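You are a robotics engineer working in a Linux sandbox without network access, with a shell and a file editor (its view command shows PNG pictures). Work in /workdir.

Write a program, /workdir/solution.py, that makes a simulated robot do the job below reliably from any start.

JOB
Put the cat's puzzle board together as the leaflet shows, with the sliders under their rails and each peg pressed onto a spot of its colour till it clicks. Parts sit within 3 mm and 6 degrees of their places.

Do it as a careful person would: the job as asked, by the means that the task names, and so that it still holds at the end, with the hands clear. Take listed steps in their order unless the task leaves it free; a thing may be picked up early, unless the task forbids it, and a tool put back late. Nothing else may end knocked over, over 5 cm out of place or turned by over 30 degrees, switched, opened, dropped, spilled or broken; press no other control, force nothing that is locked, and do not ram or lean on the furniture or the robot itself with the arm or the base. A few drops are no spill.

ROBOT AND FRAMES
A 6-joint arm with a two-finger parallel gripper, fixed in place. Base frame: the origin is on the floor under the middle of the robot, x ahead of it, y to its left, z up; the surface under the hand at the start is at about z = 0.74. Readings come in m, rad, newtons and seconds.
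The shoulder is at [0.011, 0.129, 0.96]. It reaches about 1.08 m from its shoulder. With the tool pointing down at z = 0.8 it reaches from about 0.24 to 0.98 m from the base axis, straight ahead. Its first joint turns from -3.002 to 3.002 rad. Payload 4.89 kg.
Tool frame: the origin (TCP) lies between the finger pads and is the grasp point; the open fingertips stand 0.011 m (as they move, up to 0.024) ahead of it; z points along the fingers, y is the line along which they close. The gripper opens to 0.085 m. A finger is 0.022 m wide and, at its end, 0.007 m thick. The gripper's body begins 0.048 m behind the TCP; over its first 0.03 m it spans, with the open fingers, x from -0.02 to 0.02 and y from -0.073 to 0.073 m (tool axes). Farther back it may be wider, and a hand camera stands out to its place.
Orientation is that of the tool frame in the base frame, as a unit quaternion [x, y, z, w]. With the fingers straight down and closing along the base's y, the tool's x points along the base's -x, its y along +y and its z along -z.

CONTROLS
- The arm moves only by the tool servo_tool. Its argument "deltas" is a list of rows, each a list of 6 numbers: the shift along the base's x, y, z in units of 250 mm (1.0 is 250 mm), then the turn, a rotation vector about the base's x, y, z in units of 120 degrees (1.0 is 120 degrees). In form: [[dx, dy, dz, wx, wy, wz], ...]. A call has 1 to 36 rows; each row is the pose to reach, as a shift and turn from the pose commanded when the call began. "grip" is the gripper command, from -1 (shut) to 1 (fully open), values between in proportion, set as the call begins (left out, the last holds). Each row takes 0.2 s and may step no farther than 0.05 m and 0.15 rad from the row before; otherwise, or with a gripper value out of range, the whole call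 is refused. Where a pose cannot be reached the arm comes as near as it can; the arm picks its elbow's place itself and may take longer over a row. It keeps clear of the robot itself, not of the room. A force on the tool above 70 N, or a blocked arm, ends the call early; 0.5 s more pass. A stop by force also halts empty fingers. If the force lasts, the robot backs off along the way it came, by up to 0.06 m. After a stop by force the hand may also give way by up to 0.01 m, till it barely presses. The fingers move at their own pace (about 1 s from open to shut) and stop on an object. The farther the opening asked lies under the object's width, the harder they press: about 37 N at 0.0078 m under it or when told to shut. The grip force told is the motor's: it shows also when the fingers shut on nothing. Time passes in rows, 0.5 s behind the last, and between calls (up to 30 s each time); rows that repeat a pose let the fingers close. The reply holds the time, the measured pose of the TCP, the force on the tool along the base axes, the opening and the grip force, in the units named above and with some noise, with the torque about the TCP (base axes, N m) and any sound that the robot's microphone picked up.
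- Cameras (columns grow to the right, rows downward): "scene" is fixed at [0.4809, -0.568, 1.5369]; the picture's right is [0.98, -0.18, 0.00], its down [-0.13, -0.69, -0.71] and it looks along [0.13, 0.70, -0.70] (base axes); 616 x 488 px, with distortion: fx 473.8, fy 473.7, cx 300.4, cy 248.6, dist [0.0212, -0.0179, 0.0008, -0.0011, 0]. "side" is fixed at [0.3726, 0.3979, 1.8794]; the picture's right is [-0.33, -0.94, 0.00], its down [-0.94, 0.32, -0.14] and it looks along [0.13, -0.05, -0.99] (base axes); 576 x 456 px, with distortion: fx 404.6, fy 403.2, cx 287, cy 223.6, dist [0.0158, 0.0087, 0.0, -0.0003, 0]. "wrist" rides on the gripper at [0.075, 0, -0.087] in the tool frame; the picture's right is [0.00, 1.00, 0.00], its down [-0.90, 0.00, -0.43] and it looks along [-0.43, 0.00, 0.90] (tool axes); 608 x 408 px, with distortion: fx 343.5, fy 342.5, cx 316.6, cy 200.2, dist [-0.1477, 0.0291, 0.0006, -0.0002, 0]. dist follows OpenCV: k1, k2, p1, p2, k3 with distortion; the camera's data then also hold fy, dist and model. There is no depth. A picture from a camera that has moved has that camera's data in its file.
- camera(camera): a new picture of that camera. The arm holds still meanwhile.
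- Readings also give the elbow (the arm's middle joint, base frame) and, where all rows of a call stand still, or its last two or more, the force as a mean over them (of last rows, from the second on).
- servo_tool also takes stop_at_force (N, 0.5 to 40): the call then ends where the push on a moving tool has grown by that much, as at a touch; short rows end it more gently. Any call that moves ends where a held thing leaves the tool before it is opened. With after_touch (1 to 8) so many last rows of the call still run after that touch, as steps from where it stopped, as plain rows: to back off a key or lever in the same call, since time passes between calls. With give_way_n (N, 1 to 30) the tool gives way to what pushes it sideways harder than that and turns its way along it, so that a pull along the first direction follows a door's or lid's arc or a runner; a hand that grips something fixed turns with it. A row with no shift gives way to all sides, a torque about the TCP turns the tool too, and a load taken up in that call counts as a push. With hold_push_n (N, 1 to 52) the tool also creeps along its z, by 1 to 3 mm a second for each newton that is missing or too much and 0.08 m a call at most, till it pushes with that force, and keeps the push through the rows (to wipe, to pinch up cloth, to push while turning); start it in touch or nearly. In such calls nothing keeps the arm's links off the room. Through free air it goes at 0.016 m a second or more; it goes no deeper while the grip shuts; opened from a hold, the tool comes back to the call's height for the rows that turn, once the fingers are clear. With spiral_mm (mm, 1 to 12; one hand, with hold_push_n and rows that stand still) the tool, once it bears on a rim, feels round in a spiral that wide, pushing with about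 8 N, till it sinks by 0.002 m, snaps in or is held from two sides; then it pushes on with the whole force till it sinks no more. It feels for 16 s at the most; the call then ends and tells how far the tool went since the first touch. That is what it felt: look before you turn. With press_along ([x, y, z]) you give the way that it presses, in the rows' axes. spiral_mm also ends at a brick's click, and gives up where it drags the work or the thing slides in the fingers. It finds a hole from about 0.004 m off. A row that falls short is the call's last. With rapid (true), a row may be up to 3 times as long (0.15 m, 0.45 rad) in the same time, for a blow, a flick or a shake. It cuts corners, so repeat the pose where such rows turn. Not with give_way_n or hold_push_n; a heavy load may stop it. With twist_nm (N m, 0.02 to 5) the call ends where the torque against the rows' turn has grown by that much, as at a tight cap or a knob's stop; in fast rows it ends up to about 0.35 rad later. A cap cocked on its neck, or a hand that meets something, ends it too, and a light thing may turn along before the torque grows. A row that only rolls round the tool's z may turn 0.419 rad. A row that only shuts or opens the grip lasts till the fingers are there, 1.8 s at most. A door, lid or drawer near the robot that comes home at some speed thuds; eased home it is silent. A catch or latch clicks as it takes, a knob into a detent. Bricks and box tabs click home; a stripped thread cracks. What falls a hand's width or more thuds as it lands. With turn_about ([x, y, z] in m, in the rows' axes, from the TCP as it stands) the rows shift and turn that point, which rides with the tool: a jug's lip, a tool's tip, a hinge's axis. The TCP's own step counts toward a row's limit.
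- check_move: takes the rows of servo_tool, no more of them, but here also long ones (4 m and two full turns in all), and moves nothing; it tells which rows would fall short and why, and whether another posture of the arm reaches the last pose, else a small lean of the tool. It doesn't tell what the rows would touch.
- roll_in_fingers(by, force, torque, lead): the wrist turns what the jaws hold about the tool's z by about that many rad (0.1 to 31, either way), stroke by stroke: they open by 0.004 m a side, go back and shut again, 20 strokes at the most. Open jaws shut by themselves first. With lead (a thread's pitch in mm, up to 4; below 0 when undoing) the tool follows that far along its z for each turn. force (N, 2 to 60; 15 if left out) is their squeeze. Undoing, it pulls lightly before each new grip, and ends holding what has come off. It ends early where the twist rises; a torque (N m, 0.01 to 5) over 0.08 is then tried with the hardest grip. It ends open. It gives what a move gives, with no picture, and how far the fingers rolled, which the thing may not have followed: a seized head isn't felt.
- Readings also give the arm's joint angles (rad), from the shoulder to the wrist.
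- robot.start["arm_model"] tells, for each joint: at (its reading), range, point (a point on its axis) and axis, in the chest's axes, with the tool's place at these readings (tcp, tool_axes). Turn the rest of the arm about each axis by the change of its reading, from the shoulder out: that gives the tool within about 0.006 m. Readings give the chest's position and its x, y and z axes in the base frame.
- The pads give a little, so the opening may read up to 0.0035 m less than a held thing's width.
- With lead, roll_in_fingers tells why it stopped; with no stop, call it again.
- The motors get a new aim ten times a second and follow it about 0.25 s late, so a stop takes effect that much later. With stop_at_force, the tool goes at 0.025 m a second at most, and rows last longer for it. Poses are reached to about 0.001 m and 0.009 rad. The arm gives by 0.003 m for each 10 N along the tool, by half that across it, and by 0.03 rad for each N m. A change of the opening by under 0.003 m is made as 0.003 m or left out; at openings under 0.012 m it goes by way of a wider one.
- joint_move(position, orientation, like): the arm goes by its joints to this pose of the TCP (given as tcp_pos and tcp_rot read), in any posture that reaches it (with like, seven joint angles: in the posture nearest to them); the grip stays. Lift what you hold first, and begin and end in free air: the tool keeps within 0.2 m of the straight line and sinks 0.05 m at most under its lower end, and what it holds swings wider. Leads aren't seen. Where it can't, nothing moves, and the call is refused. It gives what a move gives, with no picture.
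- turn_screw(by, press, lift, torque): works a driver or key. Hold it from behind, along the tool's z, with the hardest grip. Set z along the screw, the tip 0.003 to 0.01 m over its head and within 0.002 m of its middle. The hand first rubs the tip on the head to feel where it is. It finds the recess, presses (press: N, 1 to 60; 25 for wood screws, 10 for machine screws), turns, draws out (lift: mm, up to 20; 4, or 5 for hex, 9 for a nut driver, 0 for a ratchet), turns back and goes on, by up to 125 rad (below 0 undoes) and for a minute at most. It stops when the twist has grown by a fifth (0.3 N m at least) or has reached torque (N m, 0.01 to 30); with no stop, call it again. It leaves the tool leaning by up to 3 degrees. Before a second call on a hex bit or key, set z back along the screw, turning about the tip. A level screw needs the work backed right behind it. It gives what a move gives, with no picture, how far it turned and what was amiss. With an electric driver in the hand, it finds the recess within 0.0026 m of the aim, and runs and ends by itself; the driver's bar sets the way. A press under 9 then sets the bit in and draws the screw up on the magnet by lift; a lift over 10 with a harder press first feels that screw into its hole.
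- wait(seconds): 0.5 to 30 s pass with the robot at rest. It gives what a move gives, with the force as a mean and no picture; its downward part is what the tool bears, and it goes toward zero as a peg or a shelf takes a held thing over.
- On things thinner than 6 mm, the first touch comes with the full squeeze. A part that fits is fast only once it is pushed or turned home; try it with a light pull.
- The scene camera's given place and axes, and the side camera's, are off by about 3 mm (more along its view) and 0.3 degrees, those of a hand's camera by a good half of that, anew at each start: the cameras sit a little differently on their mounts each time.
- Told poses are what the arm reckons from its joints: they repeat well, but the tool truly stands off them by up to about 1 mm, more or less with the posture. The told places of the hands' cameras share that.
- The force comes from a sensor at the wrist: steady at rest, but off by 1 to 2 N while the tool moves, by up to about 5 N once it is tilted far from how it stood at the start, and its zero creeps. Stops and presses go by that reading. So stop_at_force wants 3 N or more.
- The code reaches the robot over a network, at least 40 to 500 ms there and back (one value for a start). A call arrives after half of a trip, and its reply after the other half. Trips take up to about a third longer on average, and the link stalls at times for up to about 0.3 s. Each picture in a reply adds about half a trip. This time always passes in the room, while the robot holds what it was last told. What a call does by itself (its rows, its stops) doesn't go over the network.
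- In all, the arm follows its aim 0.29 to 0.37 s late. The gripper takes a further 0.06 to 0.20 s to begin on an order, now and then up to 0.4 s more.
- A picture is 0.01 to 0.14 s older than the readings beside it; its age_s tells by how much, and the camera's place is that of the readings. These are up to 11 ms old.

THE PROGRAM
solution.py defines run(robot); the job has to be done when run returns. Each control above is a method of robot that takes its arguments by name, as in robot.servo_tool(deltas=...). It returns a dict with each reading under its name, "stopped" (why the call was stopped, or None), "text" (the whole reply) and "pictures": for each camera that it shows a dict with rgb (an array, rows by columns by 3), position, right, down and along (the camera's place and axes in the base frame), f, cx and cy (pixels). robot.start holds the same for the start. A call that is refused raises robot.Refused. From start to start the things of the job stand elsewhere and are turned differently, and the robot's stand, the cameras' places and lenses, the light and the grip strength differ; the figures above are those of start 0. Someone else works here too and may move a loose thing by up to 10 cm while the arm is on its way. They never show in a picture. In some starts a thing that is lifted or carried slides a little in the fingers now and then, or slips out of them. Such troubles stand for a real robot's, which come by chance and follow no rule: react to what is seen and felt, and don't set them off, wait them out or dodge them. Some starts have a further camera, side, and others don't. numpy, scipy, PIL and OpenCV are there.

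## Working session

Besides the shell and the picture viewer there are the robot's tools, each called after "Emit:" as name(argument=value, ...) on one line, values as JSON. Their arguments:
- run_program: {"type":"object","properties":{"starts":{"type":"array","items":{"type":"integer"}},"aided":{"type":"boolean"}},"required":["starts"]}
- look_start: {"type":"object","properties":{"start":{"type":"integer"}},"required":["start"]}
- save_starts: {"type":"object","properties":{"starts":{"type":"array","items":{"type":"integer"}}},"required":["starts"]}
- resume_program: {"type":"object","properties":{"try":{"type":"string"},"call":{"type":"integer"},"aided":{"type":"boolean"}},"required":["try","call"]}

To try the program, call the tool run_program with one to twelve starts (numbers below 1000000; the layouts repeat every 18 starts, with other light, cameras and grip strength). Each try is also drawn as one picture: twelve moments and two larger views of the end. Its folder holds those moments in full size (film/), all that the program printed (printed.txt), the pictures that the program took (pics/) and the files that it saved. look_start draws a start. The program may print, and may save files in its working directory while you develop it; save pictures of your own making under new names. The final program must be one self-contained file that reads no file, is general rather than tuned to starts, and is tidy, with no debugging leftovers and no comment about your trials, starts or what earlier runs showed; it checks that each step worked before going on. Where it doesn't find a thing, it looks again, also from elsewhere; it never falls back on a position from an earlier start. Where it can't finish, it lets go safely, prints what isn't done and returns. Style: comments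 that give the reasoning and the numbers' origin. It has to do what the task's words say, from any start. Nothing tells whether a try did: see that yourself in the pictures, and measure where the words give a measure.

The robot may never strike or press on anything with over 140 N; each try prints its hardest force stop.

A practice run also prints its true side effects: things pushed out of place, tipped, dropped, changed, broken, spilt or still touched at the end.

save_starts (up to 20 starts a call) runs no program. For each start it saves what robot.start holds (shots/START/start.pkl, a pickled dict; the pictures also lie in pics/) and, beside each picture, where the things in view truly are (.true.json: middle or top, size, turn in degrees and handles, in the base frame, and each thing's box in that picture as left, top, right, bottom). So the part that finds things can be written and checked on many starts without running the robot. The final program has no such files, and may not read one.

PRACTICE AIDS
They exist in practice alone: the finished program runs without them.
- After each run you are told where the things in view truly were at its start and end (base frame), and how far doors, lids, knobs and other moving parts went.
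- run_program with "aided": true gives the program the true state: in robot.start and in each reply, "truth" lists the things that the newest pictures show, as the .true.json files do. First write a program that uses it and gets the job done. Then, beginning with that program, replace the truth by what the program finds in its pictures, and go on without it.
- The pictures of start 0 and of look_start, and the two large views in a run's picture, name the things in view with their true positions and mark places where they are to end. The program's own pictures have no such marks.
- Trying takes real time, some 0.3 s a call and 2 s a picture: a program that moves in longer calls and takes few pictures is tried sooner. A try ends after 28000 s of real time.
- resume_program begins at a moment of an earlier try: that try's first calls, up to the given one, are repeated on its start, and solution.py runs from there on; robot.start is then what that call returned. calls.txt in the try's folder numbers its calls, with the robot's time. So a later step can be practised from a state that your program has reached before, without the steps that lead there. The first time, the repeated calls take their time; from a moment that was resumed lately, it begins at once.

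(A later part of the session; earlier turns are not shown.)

```bash
cd /workdir; cat dev/src/c_vision.py
```

```text
# ---------------------------------------------------------------- pictures

def disc(radius):
    return cv2.getStructuringElement(cv2.MORPH_ELLIPSE, (2 * radius + 1,) * 2)


class Camera:
    """What is learnt about one camera: its colour cast and how it really sits on its mount."""

    def __init__(self):
        self.cast = np.array([-0.22, -0.14, 4.85])  # the table's log ratios and log brightness
        self.mount = np.eye(4)

    def classify(self, rgb):
        logs = np.log(rgb + 6)  # the offset tames the grain in dark pixels
        hue = np.dstack([logs[..., 0] - logs[..., 1], logs[..., 2] - logs[..., 1]])
        light = logs.mean(2)
        # Home in on the table's green from the side that faces away from the grey floor.
        hues, green = hue[::4, ::4].reshape(-1, 2), np.array([-0.35, -0.17])
        for radius in (0.25, 0.15, 0.1, 0.08):
            near = np.linalg.norm(hues - green, axis=1) < radius
            green = np.median(hues[near], 0) if near.any() else green
        if near.mean() > 0.08 and green[0] < -0.08:
            self.cast = np.r_[green, np.median(light[::4, ::4].ravel()[near])]
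        cell = np.clip((hue - self.cast[:2] + HUE_SPAN) / HUE_STEP, 0, len(HUE_CHART) - 1).astype(int)
        labels = HUE_CHART[cell[..., 0], cell[..., 1]]
        level = self.cast[2]
        if near.mean() <= 0.08 and np.mean(labels == WOOD) > 0.2:
            level = np.percentile(light[labels == WOOD], 70) - 0.42  # pale wood is that much brighter
        # Dark faces take on the table's green by reflection: black looks like it, and brown like wood.
        labels[(labels == BENCH) & (light < level - 0.85)] = WHITE
        labels[(labels == WOOD) & (light < level - 0.25)] = BROWN
        # Where two colours blur into a third, a seam under 5 px wide forms; its sides share it out.
        seam = cv2.erode(labels, disc(2)) != cv2.dilate(labels, disc(2))
        labels = labels[tuple(distance_transform_edt(seam, return_distances=False, return_indices=True))]
        neutral = labels == WHITE
        labels[neutral & (light < level - 0.15)] = GREY
        labels[neutral & (light < level - 0.85)] = BLACK
        return labels


class View:
    """One picture: its colours, the camera's geometry and, for the hand camera, the tool's pose."""

    def __init__(self, picture, camera, opening=None):
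        self.camera, self.opening = camera, opening
        self.rgb = cv2.GaussianBlur(np.asarray(picture["rgb"], np.float32), (0, 0), 0.7)
        self.labels = camera.classify(self.rgb)
        axes = np.array([picture["right"], picture["down"], picture["along"]], float).T
        self.told = pose(picture["position"], Rotation.from_matrix(axes).as_matrix())
        self.focal = np.array([picture["f"], picture.get("fy", picture["f"])])
        self.centre = np.array([picture["cx"], picture["cy"]])
        self.dist = picture.get("dist", np.zeros(5))
        self.fingers = np.zeros(self.labels.shape, bool)
        if opening is not None:
            # The camera's told pose is steadier than the reading of the tool's turn.
            self.tool = self.told @ inverse(pose(LENS, LENS_AXES))
            fingers = [apply(self.tool, piece[piece[:, 2] > -0.095]) for piece in hand(opening)[0][:8]]
            self.fingers = self.paint(fingers, grow=3)

    @property
    def eye(self):
        return self.told @ self.camera.mount

    def project(self, points, eye=None):
        eye = self.eye if eye is None else eye
        q = (points - eye[:3, 3]) @ eye[:3, :3]
        # The clip keeps the lens formula from folding far-off points back into the picture.
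        x, y = (np.clip(q[..., k] / np.maximum(q[..., 2], 1e-3), -1.3, 1.3) for k in (0, 1))
        k1, k2, p1, p2, k3 = self.dist
        r = x * x + y * y
        gain = 1 + r * (k1 + r * (k2 + r * k3))
        return np.stack([x * gain + 2 * p1 * x * y + p2 * (r + 2 * x * x),
                         y * gain + 2 * p2 * x * y + p1 * (r + 2 * y * y)], -1) * self.focal + self.centre

    def pixel_size(self, point):
        return np.linalg.norm(point - self.told[:3, 3]) / self.focal[0]

    def read(self, image, pixels, outside=0):
        u, v = np.rint(pixels[..., 0]).astype(int), np.rint(pixels[..., 1]).astype(int)
        inside = (u >= 0) & (v >= 0) & (u < image.shape[1]) & (v < image.shape[0])
        return np.where(inside, image[np.where(inside, v, 0), np.where(inside, u, 0)], outside)

    def shows(self, points, pixels):
        """Which points are in the picture and not behind a finger. The camera sits in the middle
        plane of the jaws, so nothing that lies between them is hidden by them."""
        seen = ~self.read(self.fingers, pixels, True)
        if self.opening is not None:
            between = np.abs(apply(inverse(self.tool), points)[..., 1]) < self.opening / 2 + 1.5 * MM
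            seen |= between & (self.read(self.labels, pixels) != UNSEEN)
        return seen

    def hidden(self, points, solids):
        """Which points lie behind or deep in a solid; each solid is a pose and its pieces' planes."""
        behind = np.zeros(len(points), bool)
        for T, planes in solids:
            eye, ends = apply(inverse(T), self.eye[:3, 3]), apply(inverse(T), points)
            for p in planes:
                a, b = p[:, :3] @ eye + p[:, 3] + 0.7 * MM, ends @ p[:, :3].T + p[:, 3] + 0.7 * MM
                crossing = a / np.where(a == b, 1, a - b)  # share of the line of sight at which it meets each plane
                enter = np.where(a > 0, np.where(b < 0, crossing, np.inf), 0).max(1)
                behind |= enter < np.where((a <= 0) & (b > 0), crossing, 1).min(1)
        return behind

    def colours_at(self, points):
        pixels = self.project(points)
        return np.where(self.read(self.fingers, pixels, True), UNSEEN, self.read(self.labels, pixels))

    def paint(self, pieces, grow=0):
        """Mask of the pixels that convex pieces (in the base frame) cover."""
        mask = np.zeros(self.labels.shape, np.uint8)
        for piece in pieces:
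            hull = np.rint(cv2.convexHull(self.project(piece).astype(np.float32)) * 16).astype(np.int32)
            cv2.fillConvexPoly(mask, hull, 1, shift=4)
        return cv2.dilate(mask, disc(grow)) > 0

    def outline(self, pieces):
        """Points on the outline of convex pieces, every 2.5 px, with their outward normals in the picture."""
        rims = []
        for piece in pieces:
            pixels = self.project(piece)
            ring = cv2.convexHull(pixels.astype(np.float32), returnPoints=False)[:, 0]
            if len(ring) < 3:
                continue
            ring = np.r_[ring, ring[0]]
            sides = np.diff(pixels[ring], axis=0)
            rims.append((piece[ring], pixels[ring], unit(sides[:, ::-1] * (1, -1)), np.linalg.norm(sides, axis=1)))
        points, normals = [np.zeros((0, 3))], [np.zeros((0, 2))]
        for k, (corners, _, ways, lengths) in enumerate(rims):
            ends = np.r_[0, np.cumsum(lengths)]
            at = np.arange(1, ends[-1], 2.5)
            side = np.searchsorted(ends, at) - 1
            share = ((at - ends[side]) / lengths[side])[:, None]
            spots = corners[side] * (1 - share) + corners[side + 1] * share
            pixels, free = self.project(spots), np.ones(len(at), bool)
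            for _, rim, rim_ways, _ in rims[:k] + rims[k + 1:]:
                free &= (pixels @ rim_ways.T - np.sum(rim[:-1] * rim_ways, 1)).max(1) > 1
            free &= self.shows(spots, pixels)
            points.append(spots[free])
            normals.append(ways[side][free])
        return np.vstack(points), np.vstack(normals)

    def profiles(self, pixels, normals, offsets):
        """Colours along short lines through the pixels."""
        lines = (pixels[:, None] + normals[:, None] * offsets[..., None]).astype(np.float32)
        return cv2.remap(self.rgb, lines[..., 0], lines[..., 1], cv2.INTER_LINEAR, borderMode=cv2.BORDER_REPLICATE)


def steepest(values, offsets):
    """Where each profile (sampled every half pixel) falls most steeply, and by how much a pixel."""
    fall = values[:, :-2] - values[:, 2:]
    k, rows = np.clip(fall.argmax(1), 1, fall.shape[1] - 2), np.arange(len(fall))
    a, b, c = fall[rows, k - 1], fall[rows, k], fall[rows, k + 1]
    fine = np.clip((a - c) / np.minimum(a - 2 * b + c, -1e-6) / 4, -0.5, 0.5)
    return np.broadcast_to(offsets, values.shape)[rows, k + 1] + fine, b


def part_edges(view, kind, solids, T, reach):
    """Outline points of a part at pose T, their normals, and how far out (px) the picture has the edge."""
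    points, normals = view.outline([apply(T, piece) for piece in kind.pieces])
    seen = ~view.hidden(points, solids)
    points, normals = points[seen], normals[seen]
    if not len(points):
        return points, normals, np.zeros(0)
    pixels = view.project(points)
    steps = np.arange(-reach - 4, reach + 4) + 0.5
    labels = view.read(view.labels, pixels[:, None] + normals[:, None] * steps[:, None])
    own = np.c_[np.zeros(len(points)), np.cumsum(kind.own[labels], 1)]
    drop = 2 * own[:, 4:-4] - own[:, :-8] - own[:, 8:]  # own colour in the 4 px before, less the 4 px after
    places = np.arange(-reach, reach + 1)
    best = (drop - np.abs(places) / (reach + 1)).argmax(1)
    rows = np.arange(len(points))
    found = (drop[rows, best] >= 3) & (labels[rows, best + 6] != UNSEEN)
    # The labels give the edge to a pixel or so; the blur between the two sides' colours gives the rest.
    offsets = places[best][:, None] + np.arange(-2.5, 3.6, 0.5)
    colours = view.profiles(pixels, normals, offsets)
    colours -= 0.5 * colours.mean(2, keepdims=True)  # hue counts more than brightness, which shadows change
    contrast = unit(colours[:, :2].mean(1) - colours[:, -2:].mean(1))
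    out, _ = steepest(np.einsum("nkc,nc->nk", colours, contrast), offsets)
    return points, normals, np.where(found, out, np.nan)


def top_edges(view, covered, T, reach):
    """As part_edges, for the edges in the board's top; `covered` masks the parts in front of it."""
    points, ways = apply(T, BOARD_EDGES), BOARD_EDGE_WAYS @ T[:3, :3].T
    pixels = view.project(points)
    along = unit(view.project(points + MM * np.cross(EZ, ways)) - pixels)
    normals = along[:, ::-1] * (1, -1)
    normals *= np.sign(np.sum(normals * (view.project(points + MM * ways) - pixels), 1))[:, None]
    keep = ~np.any([view.read(covered | view.fingers, pixels + k * normals, True) for k in (-4, 0, 4)], 0)
    # Where the board's side shows, its lower edge may well be the stronger one.
    keep &= ~BOARD_RIM | (np.sum((view.project(points - EZ * BOARD_TOP * MM) - pixels) * normals, 1) < 1)
    points, pixels, normals = points[keep], pixels[keep], normals[keep]
    if not len(points):
        return points, normals, np.zeros(0)
    offsets = np.arange(-reach - 1, reach + 1.1, 0.5)
    out, fall = steepest(view.profiles(pixels, normals, offsets).mean(2), offsets)
    on_wood = view.read(view.labels, pixels + (out - 3)[:, None] * normals) == WOOD
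    return points, normals, np.where((fall > 7) & on_wood, out, np.nan)


def fit_pose(T, views, edges, about, spread, axes=np.eye(3), reaches=(8, 5, 3)):
    """Moves a pose till the model's edges lie on those in the pictures.

    spread: how far off the pose may be, along and about `axes` through the model's point `about`.
    Returns the pose, the share of the visible edge points that agree within 1.3 px, and their number.
    """
    first, spread, agreement, count = T, np.asarray(spread, float), 0.0, 0
    for reach in reaches:
        found, count = [], 0
        for view in views:
            points, normals, out = edges(view, T, reach)
            ok, count = np.isfinite(out), count + len(out)
            if ok.any():
                aims = view.project(points[ok]) + normals[ok] * out[ok, None]
                found.append((view, apply(inverse(T), points[ok]), normals[ok], aims))
        if sum(len(f[1]) for f in found) < 6:
            return first, 0.0, count
        for scale in (reach / 2, reach / 4, reach / 5):
            centre, rows, errors = apply(T, about), [], []
            for view, local, normals, aims in found:
                points = apply(T, local)
                pixels = view.project(points + np.vstack([np.zeros(3), np.eye(3) * 1e-4])[:, None])
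                slope = np.sum((pixels[1:] - pixels[0]) * normals, -1).T / 1e-4
                rows.append(np.c_[slope @ axes, np.cross(points - centre, slope) @ axes] * spread)
                errors.append(np.sum((aims - pixels[0]) * normals, 1))
            rows, errors = np.vstack(rows), np.concatenate(errors)
            weighted = rows / (1 + (errors / scale) ** 2)[:, None]
            gone = np.r_[(centre - apply(first, about)) @ axes, turn_between(first, T) @ axes]
            step = np.linalg.solve(weighted.T @ rows + np.eye(6), weighted.T @ errors - gone / np.maximum(spread, 1e-3))
            agreement = np.sum(np.abs(errors - rows @ step) < 1.3) / max(count, 40)  # a few points prove little
            step *= spread
            T = shifted(turned(T, axes @ step[3:], centre), axes @ step[:3])
    return T, agreement, count


FLAT = np.array([20 * MM, 20 * MM, 0, 0, 0, 30 * DEG])  # a thing on a flat top only slides and spins
FREE = np.array([15 * MM] * 3 + [20 * DEG] * 3)


def fit_part(kind, T, views, solids, spread=FLAT, **options):
    """The part's pose and the agreement, as from fit_pose; `solids` are the things that may hide it."""
    found, agreement, _ = fit_pose(T, views, lambda view, at, reach: part_edges(view, kind, solids, at, reach),
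                                   kind.middle, spread, **options)
    if kind.spins:  # its spin can't be seen, so it stays as it was
        found = pose(found[:3, 3], turn(swing_to(T[:3, 2], found[:3, 2])) @ T[:3, :3])
    return found, agreement


def fit_held(kind, T, view):
    """As fit_part, for a part in the jaws. They shade its sides, so only its two ends count; and the
    pick has its pose right to half a millimetre, apart from a drum's roll."""
    def ends(view, at, reach):
        points, normals, out = part_edges(view, kind, [], at, reach)
        clear = abs(normals[:, 1]) > 0.5
        return points[clear], normals[clear], out[clear]

    view.labels[view.labels == CLAY] = ORANGE  # that is how it looks in the hand's shade
    spread = [0.4 * MM, 0.4 * MM, 0.3 * MM, (5 if kind in DRUMS else 0.2) * DEG, 0.3 * DEG, 0.2 * DEG]
    return fit_pose(T, [view], ends, kind.middle, spread, axes=view.tool[:3, :3], reaches=(10, 6, 3))[:2]


def fit_board(T, views, in_front, **options):
    covered = {view: view.paint(in_front + [apply(T, piece) for piece in BOARD[1:]], grow=2) for view in views}
    return fit_pose(T, views, lambda view, at, reach: top_edges(view, covered[view], at, reach), np.zeros(3),
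                    FLAT / 4, **options)


def calibrate(camera, board, views):
    """Finds how the hand camera really sits, from views of the board with the hand turned different
    ways. The task gives the size of that error: some 2 mm and 0.2 degrees."""
    def poses(x):
        return (shifted(turned(board, EZ * x[2] * DEG, board[:3, 3]), np.r_[x[:2], 0] * MM),
                pose(x[3:6] * 2 * MM, turn(x[6:] * 0.2 * DEG)))

    def errors(x):
        T, mount = poses(x)
        return np.concatenate([np.sum((view.project(apply(T, local), view.told @ mount) - aims) * normals, 1)
                               for view, local, normals, aims in found] + [0.5 * x[3:]])

    x = np.zeros(9)
    for reach in (7, 4, 3):
        T, camera.mount = poses(x)
        found = []
        for view in views:
            covered = view.paint([apply(T, piece) for piece in BOARD[1:]], grow=2)
            points, normals, out = top_edges(view, covered, T, reach)
            ok = np.isfinite(out)
            found.append((view, apply(inverse(T), points[ok]), normals[ok],
                          view.project(points[ok]) + normals[ok] * out[ok, None]))
        x = least_squares(errors, x, loss="cauchy", f_scale=reach / 5, diff_step=None).x
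    T, camera.mount = poses(x)
    return T
```

```bash
cd /workdir; cat dev/src/d_world.py
```

```text
# ---------------------------------------------------------------- what is where
# Maps cover all that the arm reaches ahead of it; their rows run along x, their columns along y.

MAP_CORNER, MAP_SPAN, CELL = np.array([0.2, -1.1]), np.array([1.2, 2.2]), 4 * MM
FLOOR = np.stack(np.meshgrid(*[c + (np.arange(round(s / CELL)) + 0.5) * CELL for c, s in zip(MAP_CORNER, MAP_SPAN)],
                             [TABLE], indexing="ij"), -1)[:, :, 0]
FROM_BASE, REACH = np.linalg.norm(FLOOR[..., :2], axis=2), 1.13  # the shoulder's 1.08 m, counted from the base
SPACE = FLOOR[::2, ::2, None] + np.outer(np.arange(12, 120, 8), EZ) * MM  # up to a drum on top of the uprights
TUMBLES = Rotation.random(250, random_state=0).as_matrix()  # any turn is within some 25 degrees of one of these


def shares(labels, *colours):
    """Among the views that see a spot, the share that show one of these colours there."""
    return (np.isin(labels, colours).sum(0) / np.maximum((labels != UNSEEN).sum(0), 1)).astype(np.float32)


def largest_blob(mask):
    """The largest patch in a map, not counting what is thinner than three cells."""
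    _, blobs = cv2.connectedComponents(cv2.morphologyEx(mask.astype(np.uint8), cv2.MORPH_OPEN, disc(1)))
    return blobs == 1 + np.bincount(blobs.ravel(), minlength=2)[1:].argmax()


def best_match(pattern, degrees):
    """Slides and turns a pattern over maps. pattern(x, y), in mm, lists (map, region, weight); the
    score is the weighted sum of each map's mean over its region. Returns the best score and pose."""
    steps = np.arange(-63, 64) * CELL / MM
    u, v = np.meshgrid(steps, steps, indexing="ij")
    best = (-np.inf, None)
    for angle in np.asarray(degrees) * DEG:
        c, s = np.cos(angle), np.sin(angle)
        score = sum(cv2.filter2D(values, -1, region * np.float32(weight / region.sum()), borderType=cv2.BORDER_CONSTANT)
                    for values, region, weight in pattern(c * u + s * v, c * v - s * u))
        if score.max() > best[0]:
            best = score.max(), pose(FLOOR.reshape(-1, 3)[score.argmax()], turn(EZ * angle))
    return best


def find_board(views):
    """Rough pose of the board, or None: pale wood with dark rails along one side, on the green table."""
    labels = np.array([view.colours_at(FLOOR + EZ * BOARD_TOP * MM) for view in views])
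    wood, brown, bench = shares(labels, WOOD), shares(labels, BROWN), shares(labels, BENCH)

    def pattern(x, y):
        top, around = (abs(x) < 160) & (abs(y) < 100), (abs(x) < 180) & (abs(y) < 120)
        track = (x > -156) & (x < MOUTH_X) & (abs(y - TRACK_Y) < 30)
        return [(wood - bench, top & ~track, 1), (brown, track & (abs(y - TRACK_Y) > 15), 0.5),
                (bench - wood, around & ~top, 1)]

    score, T = best_match(pattern, range(0, 360, 3))
    return T if score > 1.1 else None  # 2.5 would be a perfect match; a bare edge of a wooden top stays under 1


def fit_new_part(kinds, spots, pictures, solids, aloft=None):
    """The part of one of these kinds that best explains a patch of its colour, or None.

    spots: where it may lie flat; aloft: where else its middle may be, at any tilt.
    pictures: for each view its labels, less whatever is explained already.
    """
    own, views = kinds[0].own, list(pictures)
    worth = own - 2.0 * np.isin(np.arange(len(own)), (BENCH, WOOD))  # other colours may be things in front

    def areas(kind, T):
        pieces = [apply(T, piece) for piece in kind.pieces]
        return sum(np.bincount(labels[view.paint(pieces)], minlength=len(own)) * view.pixel_size(T[:3, 3]) ** 2
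                   for view, labels in pictures.items())

    def best_guesses(stances, spots, count):
        guesses, spots = [], spots[::1 + len(spots) // 200]
        for kind, poses in stances:
            points = apply(np.array(poses), kind.probes)[:, None] + spots[:, None]
            score = sum(worth[view.read(labels, view.project(points))].sum(-1) for view, labels in pictures.items())
            guesses += [(kind, shifted(poses[k], spots[score[k].argmax()])) for k in np.argsort(-score.max(1))[:count]]
        return sorted(guesses, key=lambda guess: -areas(*guess) @ worth)[:6]

    def best_fit(guesses, spread):
        fits = [(kind, *fit_part(kind, T, views, solids, spread)) for kind, T in guesses]
        return max(fits, key=lambda fit: fit[2] * max(areas(*fit[:2]) @ worth, 0))

    guesses = best_guesses([(kind, [kind.lying(a, np.zeros(3)) for a in kind.headings(axes, 30)])
                            for kind in kinds for axes in kind.rests], spots, 6)
    fit = best_fit(guesses, FLAT)
    if len(views) > 1 and fit[2] < 0.75:
        # It may lean on something; views from several sides tell.
        if aloft is not None:
            guesses += best_guesses([(kind, [pose(-a @ kind.middle, a) for a in TUMBLES]) for kind in kinds], aloft, 30)
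        leaning = best_fit([(kind, fit_part(kind, T, views, solids, FREE)[0]) for kind, T in guesses], FREE)
        fit = leaning if leaning[2] > fit[2] + 0.12 else fit
    kind, T, agreement = fit
    area = areas(kind, T)
    whole = any(np.mean(view.colours_at(apply(T, kind.probes)) != UNSEEN) > 0.9 for view in views)
    note("new", kind.name, T, agreement, area[own].sum() / max(area[1:].sum(), 1e-9), whole)
    return Part(kind, T) if whole and agreement > 0.6 and area[own].sum() > 0.6 * area[1:].sum() else None


class Part:
    def __init__(self, kind, T, place=None):
        self.kind, self.pose = kind, T
        self.place = place  # its place on the board, once it is there

    @property
    def pieces(self):
        return [apply(self.pose, piece) for piece in self.kind.pieces]

    @property
    def middle(self):
        return apply(self.pose, self.kind.middle)


class World:
    """The table, the board, the leaflet and the parts, as last seen."""

    def __init__(self):
        self.board = self.leaflet = None
        self.parts = []
        self.held = None  # the one of them that is in the jaws
        self.failed = []  # poses of the tool at which a move went wrong
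        self.table = np.zeros(FLOOR.shape[:2], bool)
        self.tall = np.zeros(FLOOR.shape[:2], bool)  # where things stand that don't belong to the job

    def pieces(self):
        return [piece for part in self.parts for piece in part.pieces]

    def solids(self, without=None):
        return [(self.board, BOARD_PLANES)] + [(part.pose, part.kind.planes) for part in self.parts if part is not without]

    def missing(self):
        return [kind for kind in KINDS
                if sum(part.kind is kind for part in self.parts) < sum(place.kind is kind for place in PLACES)]

    def open_places(self):
        return [place for place in PLACES if not any(part.place is place for part in self.parts)]

    def on_board(self, points):
        return distance_to(BOARD_PLANES[:1], apply(inverse(self.board), points) * (1, 1, 0) + EZ * MM) < 0

    def in_track(self, part):
        """Whether this is a slider that has got under the rails, so that it must not be lifted."""
        x, y, z = apply(inverse(self.board), part.pose[:3, 3]) / MM
        return part.kind in SLIDERS and -160 < x < MOUTH_X + 26 and abs(y - TRACK_Y) < 6 and abs(z - BOARD_TOP) < 4

    def map_table(self, views):
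        """Finds the table's outline, the leaflet and other tall things, from views all over the table."""
        labels = np.array([view.colours_at(FLOOR) for view in views])
        bare = cv2.morphologyEx((labels == BENCH).any(0).astype(np.uint8), cv2.MORPH_OPEN, disc(2))
        cells = np.argwhere(largest_blob(shares(labels, BENCH) > 0.6))[:, ::-1].astype(np.int32)
        self.table = cv2.fillConvexPoly(np.zeros_like(bare), cv2.convexHull(cells), 1) > 0
        frame = cv2.fillConvexPoly(np.zeros_like(bare), np.int32(cv2.boxPoints(cv2.minAreaRect(cells))), 1) > 0
        bench, paper = bare.astype(np.float32), shares(labels, WHITE, GREY)

        def pattern(x, y):
            band, card = (x > 0) & (x < 60), abs(y) < 210
            return [(paper - bench, band & card, 1), (bench, (x < 0) & (x > -30) & card, 1),
                    (bench, band & (y > 210) & (y < 240), 0.5), (bench, band & (y < -210) & (y > -240), 0.5)]

        score, T = best_match(pattern, range(-60, 61))
        self.leaflet = T if score > 2.1 else None  # 3 would be perfect; the table's edge before a wall gives 2
        covered = frame & (bare == 0)
        for T, planes in (self.board, BOARD_PLANES), (self.leaflet, LEAFLET_PLANES):
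            if T is not None:
                covered &= distance_to(planes, apply(inverse(T), FLOOR + EZ * MM)) > 10 * MM
        # No part covers a patch 7 cm across.
        self.tall = cv2.morphologyEx(covered.astype(np.uint8), cv2.MORPH_OPEN, disc(8)) > 0
        # The wall and other people's tables begin behind and beside this one.
        beyond = cv2.dilate(frame.astype(np.uint8), disc(25)) == 0
        self.tall |= beyond & (FLOOR[..., 0] > FLOOR[self.table][:, 0].min())

    def track_board(self, views):
        """Fits the board to views of it. It is loose: pushes shift it a little, and someone may move it further."""
        T, agreement, count = fit_board(self.board, views, self.pieces())
        note("board", "", T, self.board, agreement, count)
        if agreement < 0.6 and len(views) > 1:
            for rough in self.board, find_board(views):
                if rough is not None and agreement < 0.6:
                    carried = [apply(rough @ inverse(self.board), piece)
                               for part in self.parts if part.place for piece in part.pieces]
                    T, agreement, _ = fit_board(rough, views, carried, reaches=(14, 8, 5, 3))
        if agreement >= 0.6:
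            for part in self.parts:
                if part.place:
                    part.pose = T @ inverse(self.board) @ part.pose
            self.board = T
        elif count >= 40:  # with fewer edge points, too little of it shows to tell
            raise Trouble("the board is no longer where it was")

    def update(self, views):
        """Brings the loose parts up to date with new pictures; someone may have moved them."""
        _, agreement, count = fit_board(self.board, views, self.pieces())
        if agreement < 0.4 and count >= 100:  # a glimpse from afar can only tell of a gross move
            raise Trouble("the board is no longer where it was")
        for part in [part for part in self.parts if not part.place and part is not self.held]:
            probes, solids = apply(part.pose, part.kind.probes), self.solids(without=part)
            seeing = [view for view in views if np.mean(view.colours_at(probes) != UNSEEN) > 0.7]
            near = [view for view in seeing if view.pixel_size(part.middle) < 0.9 * MM or len(seeing) > 1]
            if near:
                T, agreement = fit_part(part.kind, part.pose, near, solids)
                part.pose = T if agreement > 0.5 else part.pose
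                probes = apply(part.pose, part.kind.probes)
            ground = (BENCH, WOOD) if self.on_board(part.middle) else BENCH  # a peg's sheen may look like wood
            bare = [np.isin(view.colours_at(probes), ground) & ~view.hidden(probes, solids) for view in seeing]
            sunk = self.on_board(part.middle) and part.middle[2] < TABLE + BOARD_TOP * MM
            if sunk or (seeing and np.mean(bare) > 0.3):
                note("gone", part.kind.name, part.pose, np.mean(bare or 0))
                self.parts.remove(part)
        self.search(views)

    def presence(self, part, views):
        """The share of a part's crown that shows its colour, or None unless two near views have it in sight."""
        crown, solids, own = apply(part.pose, part.kind.crown), self.solids(without=part), part.kind.own
        found = []
        for view in views:
            labels = view.colours_at(crown)[~view.hidden(crown, solids)]
            labels = labels[own[labels] | ~np.isin(labels, (UNSEEN, BLACK))]  # deep shade tells nothing
            if len(labels) > 0.4 * len(crown):
                found.append(own[labels].mean())
        note("presence " + part.kind.name, np.round(np.array(found) * 100))
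        return np.mean(found) if len(found) > 1 else None

    def stand_off(self, part, views):
        """Where a part that is at its place really is, how well that fits, and whether it is out of its seat.

        In a hole or track it can't tilt much, so the fit only shifts it, starting both from the seat
        and from where it would be stuck. A drum also rolls; with an end on a horn its middle is 8 mm up.
        """
        kind, seat = part.kind, Part(part.kind, self.board @ part.place.pose)
        way = self.board[:3, :3] @ unit(part.place.way)
        stuck = 6 * MM if kind in SLIDERS else 8 * MM if kind in DRUMS else part.place.way[2]
        spread = np.array([4 * MM, 4 * MM, 4 * MM * (kind not in SLIDERS), 10 * DEG * (kind in DRUMS), 0, 0])
        starts = [shifted(turned(seat.pose, seat.pose[:3, 0] * roll * DEG, seat.middle), way * out)
                  for roll in ((0, 20, 40) if kind in DRUMS else (0,)) for out in (0, stuck)]
        T, agreement = max((fit_part(kind, T, views, self.solids(without=part), spread, axes=self.board[:3, :3])
                            for T in starts), key=lambda fit: fit[1])
        out = (apply(T, kind.middle) - seat.middle) @ way
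        note("judge", kind.name, inverse(self.board) @ T, inverse(self.board) @ seat.pose, agreement, out / MM)
        return T, agreement, (abs(out) if kind in SLIDERS else out) > stuck / 2

    def check_seat(self, part, views, needed=0.55):
        """Takes a part off its place if near views show that it is gone (its presence is under `needed`) or
        stands out. Tells whether they showed it there. A peg's click says more about its seat than a picture."""
        views = [view for view in views if view.pixel_size(part.middle) < 1.2 * MM]
        presence = self.presence(part, views)
        if presence is None:
            return False
        T, agreement, out = (part.pose, 1, False) if part.kind in PEGS else self.stand_off(part, views)
        # Drums and covers are in plain sight on top; if their outline doesn't fit, they lie askew.
        if presence < needed or (agreement < 0.4 and part.kind in (*DRUMS, COVER)):
            part.place = None
            self.parts.remove(part)
            return False
        if out and agreement > 0.35:
            part.place, part.pose = None, T
        return True

    def review_board(self, views):
        """Checks the board and all that sits in it."""
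        self.track_board(views)
        for part in [part for part in self.parts if part.place]:
            self.check_seat(part, views)
        # A part that fell at the last moment may have dropped into its place; a peg still has to be pressed.
        for place in self.open_places():
            part = Part(place.kind, self.board @ place.pose, place)
            vacant = all(np.linalg.norm(other.middle - part.middle) > 12 * MM for other in self.parts)
            if vacant and place.kind in self.missing():
                self.parts.append(part)
                if not self.check_seat(part, views, needed=0.7):
                    self.parts = [other for other in self.parts if other is not part]
                elif part.kind in PEGS:
                    part.place = None

    def search(self, views):
        """Adds the parts that the pictures show and that aren't known yet."""
        leaflet = [] if self.leaflet is None else [apply(self.leaflet, LEAFLET[0])]
        area = self.table & ~self.tall & (FROM_BASE < REACH + 0.05)
        self.search_table(area, views, leaflet + [apply(self.board, piece) for piece in BOARD[:4]])
        if len(views) > 1:
            for kind in self.missing():
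                self.search_space(kind, area[::2, ::2], views, leaflet)

    def search_table(self, area, views, scenery):
        pictures = {view: np.where(view.paint(self.pieces() + scenery, grow=2) | view.fingers, UNSEEN, view.labels)
                    for view in views}
        pixels = {view: view.project(FLOOR[area] + EZ * 5 * MM) for view in views}
        for colours in dict.fromkeys(tuple(kind.colours) for kind in KINDS[::-1]):  # a cup's grey inside is no pin
            kinds, untried = [kind for kind in KINDS if tuple(kind.colours) == colours], area.astype(np.uint8)
            while True:
                labels = np.array([view.read(pictures[view], pixels[view]) for view in views])
                votes = untried.copy()
                votes[area] &= shares(labels, *colours) > 0.55
                blob = largest_blob(votes)
                if not blob.any():
                    break
                untried[blob] = 0
                seeing = {view: pictures[view] for view, row in zip(views, labels) if np.isin(row[blob[area]], colours).any()}
                part = fit_new_part(kinds, FLOOR[blob], seeing, self.solids())
                if part:
                    self.parts.append(part)
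                    untried[blob] = 1  # the rest of the patch may be a second part
                    for view in views:
                        pictures[view][view.paint(part.pieces, grow=2)] = UNSEEN

    def search_space(self, kind, area, views, scenery):
        """Looks above the table for a missing part: it may have fallen on the board or lodged between other parts."""
        dull = kind in (PIN, UPRIGHT, CUP, COVER)  # rails, holes and shadows look like these
        alike = [piece for part in self.parts if dull or part.kind is kind for piece in part.pieces]
        alike += scenery + [apply(self.board, piece) for piece in (MARKS if dull else SPOTS)]
        pictures = {view: np.where(view.paint(alike, grow=2) | view.fingers |
                                   view.paint(self.pieces(), grow=2) & ~kind.own[view.labels], UNSEEN, view.labels)
                    for view in views}
        labels = np.array([view.read(pictures[view], view.project(SPACE[area])) for view in views])
        votes = np.zeros(SPACE.shape[:3], bool)
        votes[area] = (shares(labels, *kind.colours) > 0.7) & (kind.own[labels].sum(0) > 1)
        blobs = label(votes)[0]
        sizes = np.bincount(blobs.ravel())[1:]
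        for k in np.argsort(-sizes)[:3]:
            if sizes[k] < 6:  # the smallest part fills 18 cells
                return
            aloft = SPACE[blobs == k + 1]
            spots = np.unique(np.c_[aloft[:, :2], TABLE + self.on_board(aloft) * BOARD_TOP * MM], axis=0)
            seeing = {view: pictures[view] for view in views if kind.own[view.colours_at(aloft)].any()}
            part = fit_new_part([kind], spots, seeing, self.solids(), aloft)
            if part:
                self.parts.append(part)
                return


class Relief:
    """The height of whatever stands on each square mm, spread sideways by three margins.

    What is above this relief can also come straight down from higher up.
    """
    TIGHT, ROOMY, WIDE = range(3)  # margins of 2, 8 and 48 mm: for fingers, for the hand, for the arm's links

    def __init__(self, world, without=()):
        def heights(points, cell):
            grid = np.zeros(np.rint(MAP_SPAN / cell).astype(int), np.int16)
            np.maximum.at(grid, self.cells(points, grid), np.rint((points[:, 2] - TABLE) / MM).astype(np.int16))
            return grid

        big = world.tall * np.int16(270)  # as high as the leaflet, the tallest thing about
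        if world.leaflet is not None:
            big = np.maximum(big, heights(apply(world.leaflet, LEAFLET_SKIN), CELL))
        big = cv2.dilate(big, disc(1))
        skins = [apply(part.pose, part.kind.skin) for part in world.parts if part not in (*without, world.held)]
        fine = heights(np.vstack(skins + [np.zeros((0, 3)) if world.board is None else apply(world.board, BOARD_SKIN)]), MM)
        fine = np.maximum(fine, cv2.resize(big, fine.shape[::-1], interpolation=cv2.INTER_NEAREST))
        tight = cv2.dilate(fine, disc(2))
        self.maps = [tight, cv2.dilate(tight, disc(6)), cv2.dilate(tight[2::4, 2::4].copy(), disc(12))]

    @staticmethod
    def cells(points, grid):
        return tuple(np.clip((points[..., k] - MAP_CORNER[k]) * (n / MAP_SPAN[k]), 0, n - 1).astype(np.int32)
                     for k, n in enumerate(grid.shape))

    def headroom(self, points, margin):
        """How far the lowest of these points is above the relief."""
        grid = self.maps[margin]
        return (points[..., 2] - grid[self.cells(points, grid)] * MM).min(-1) - TABLE
```

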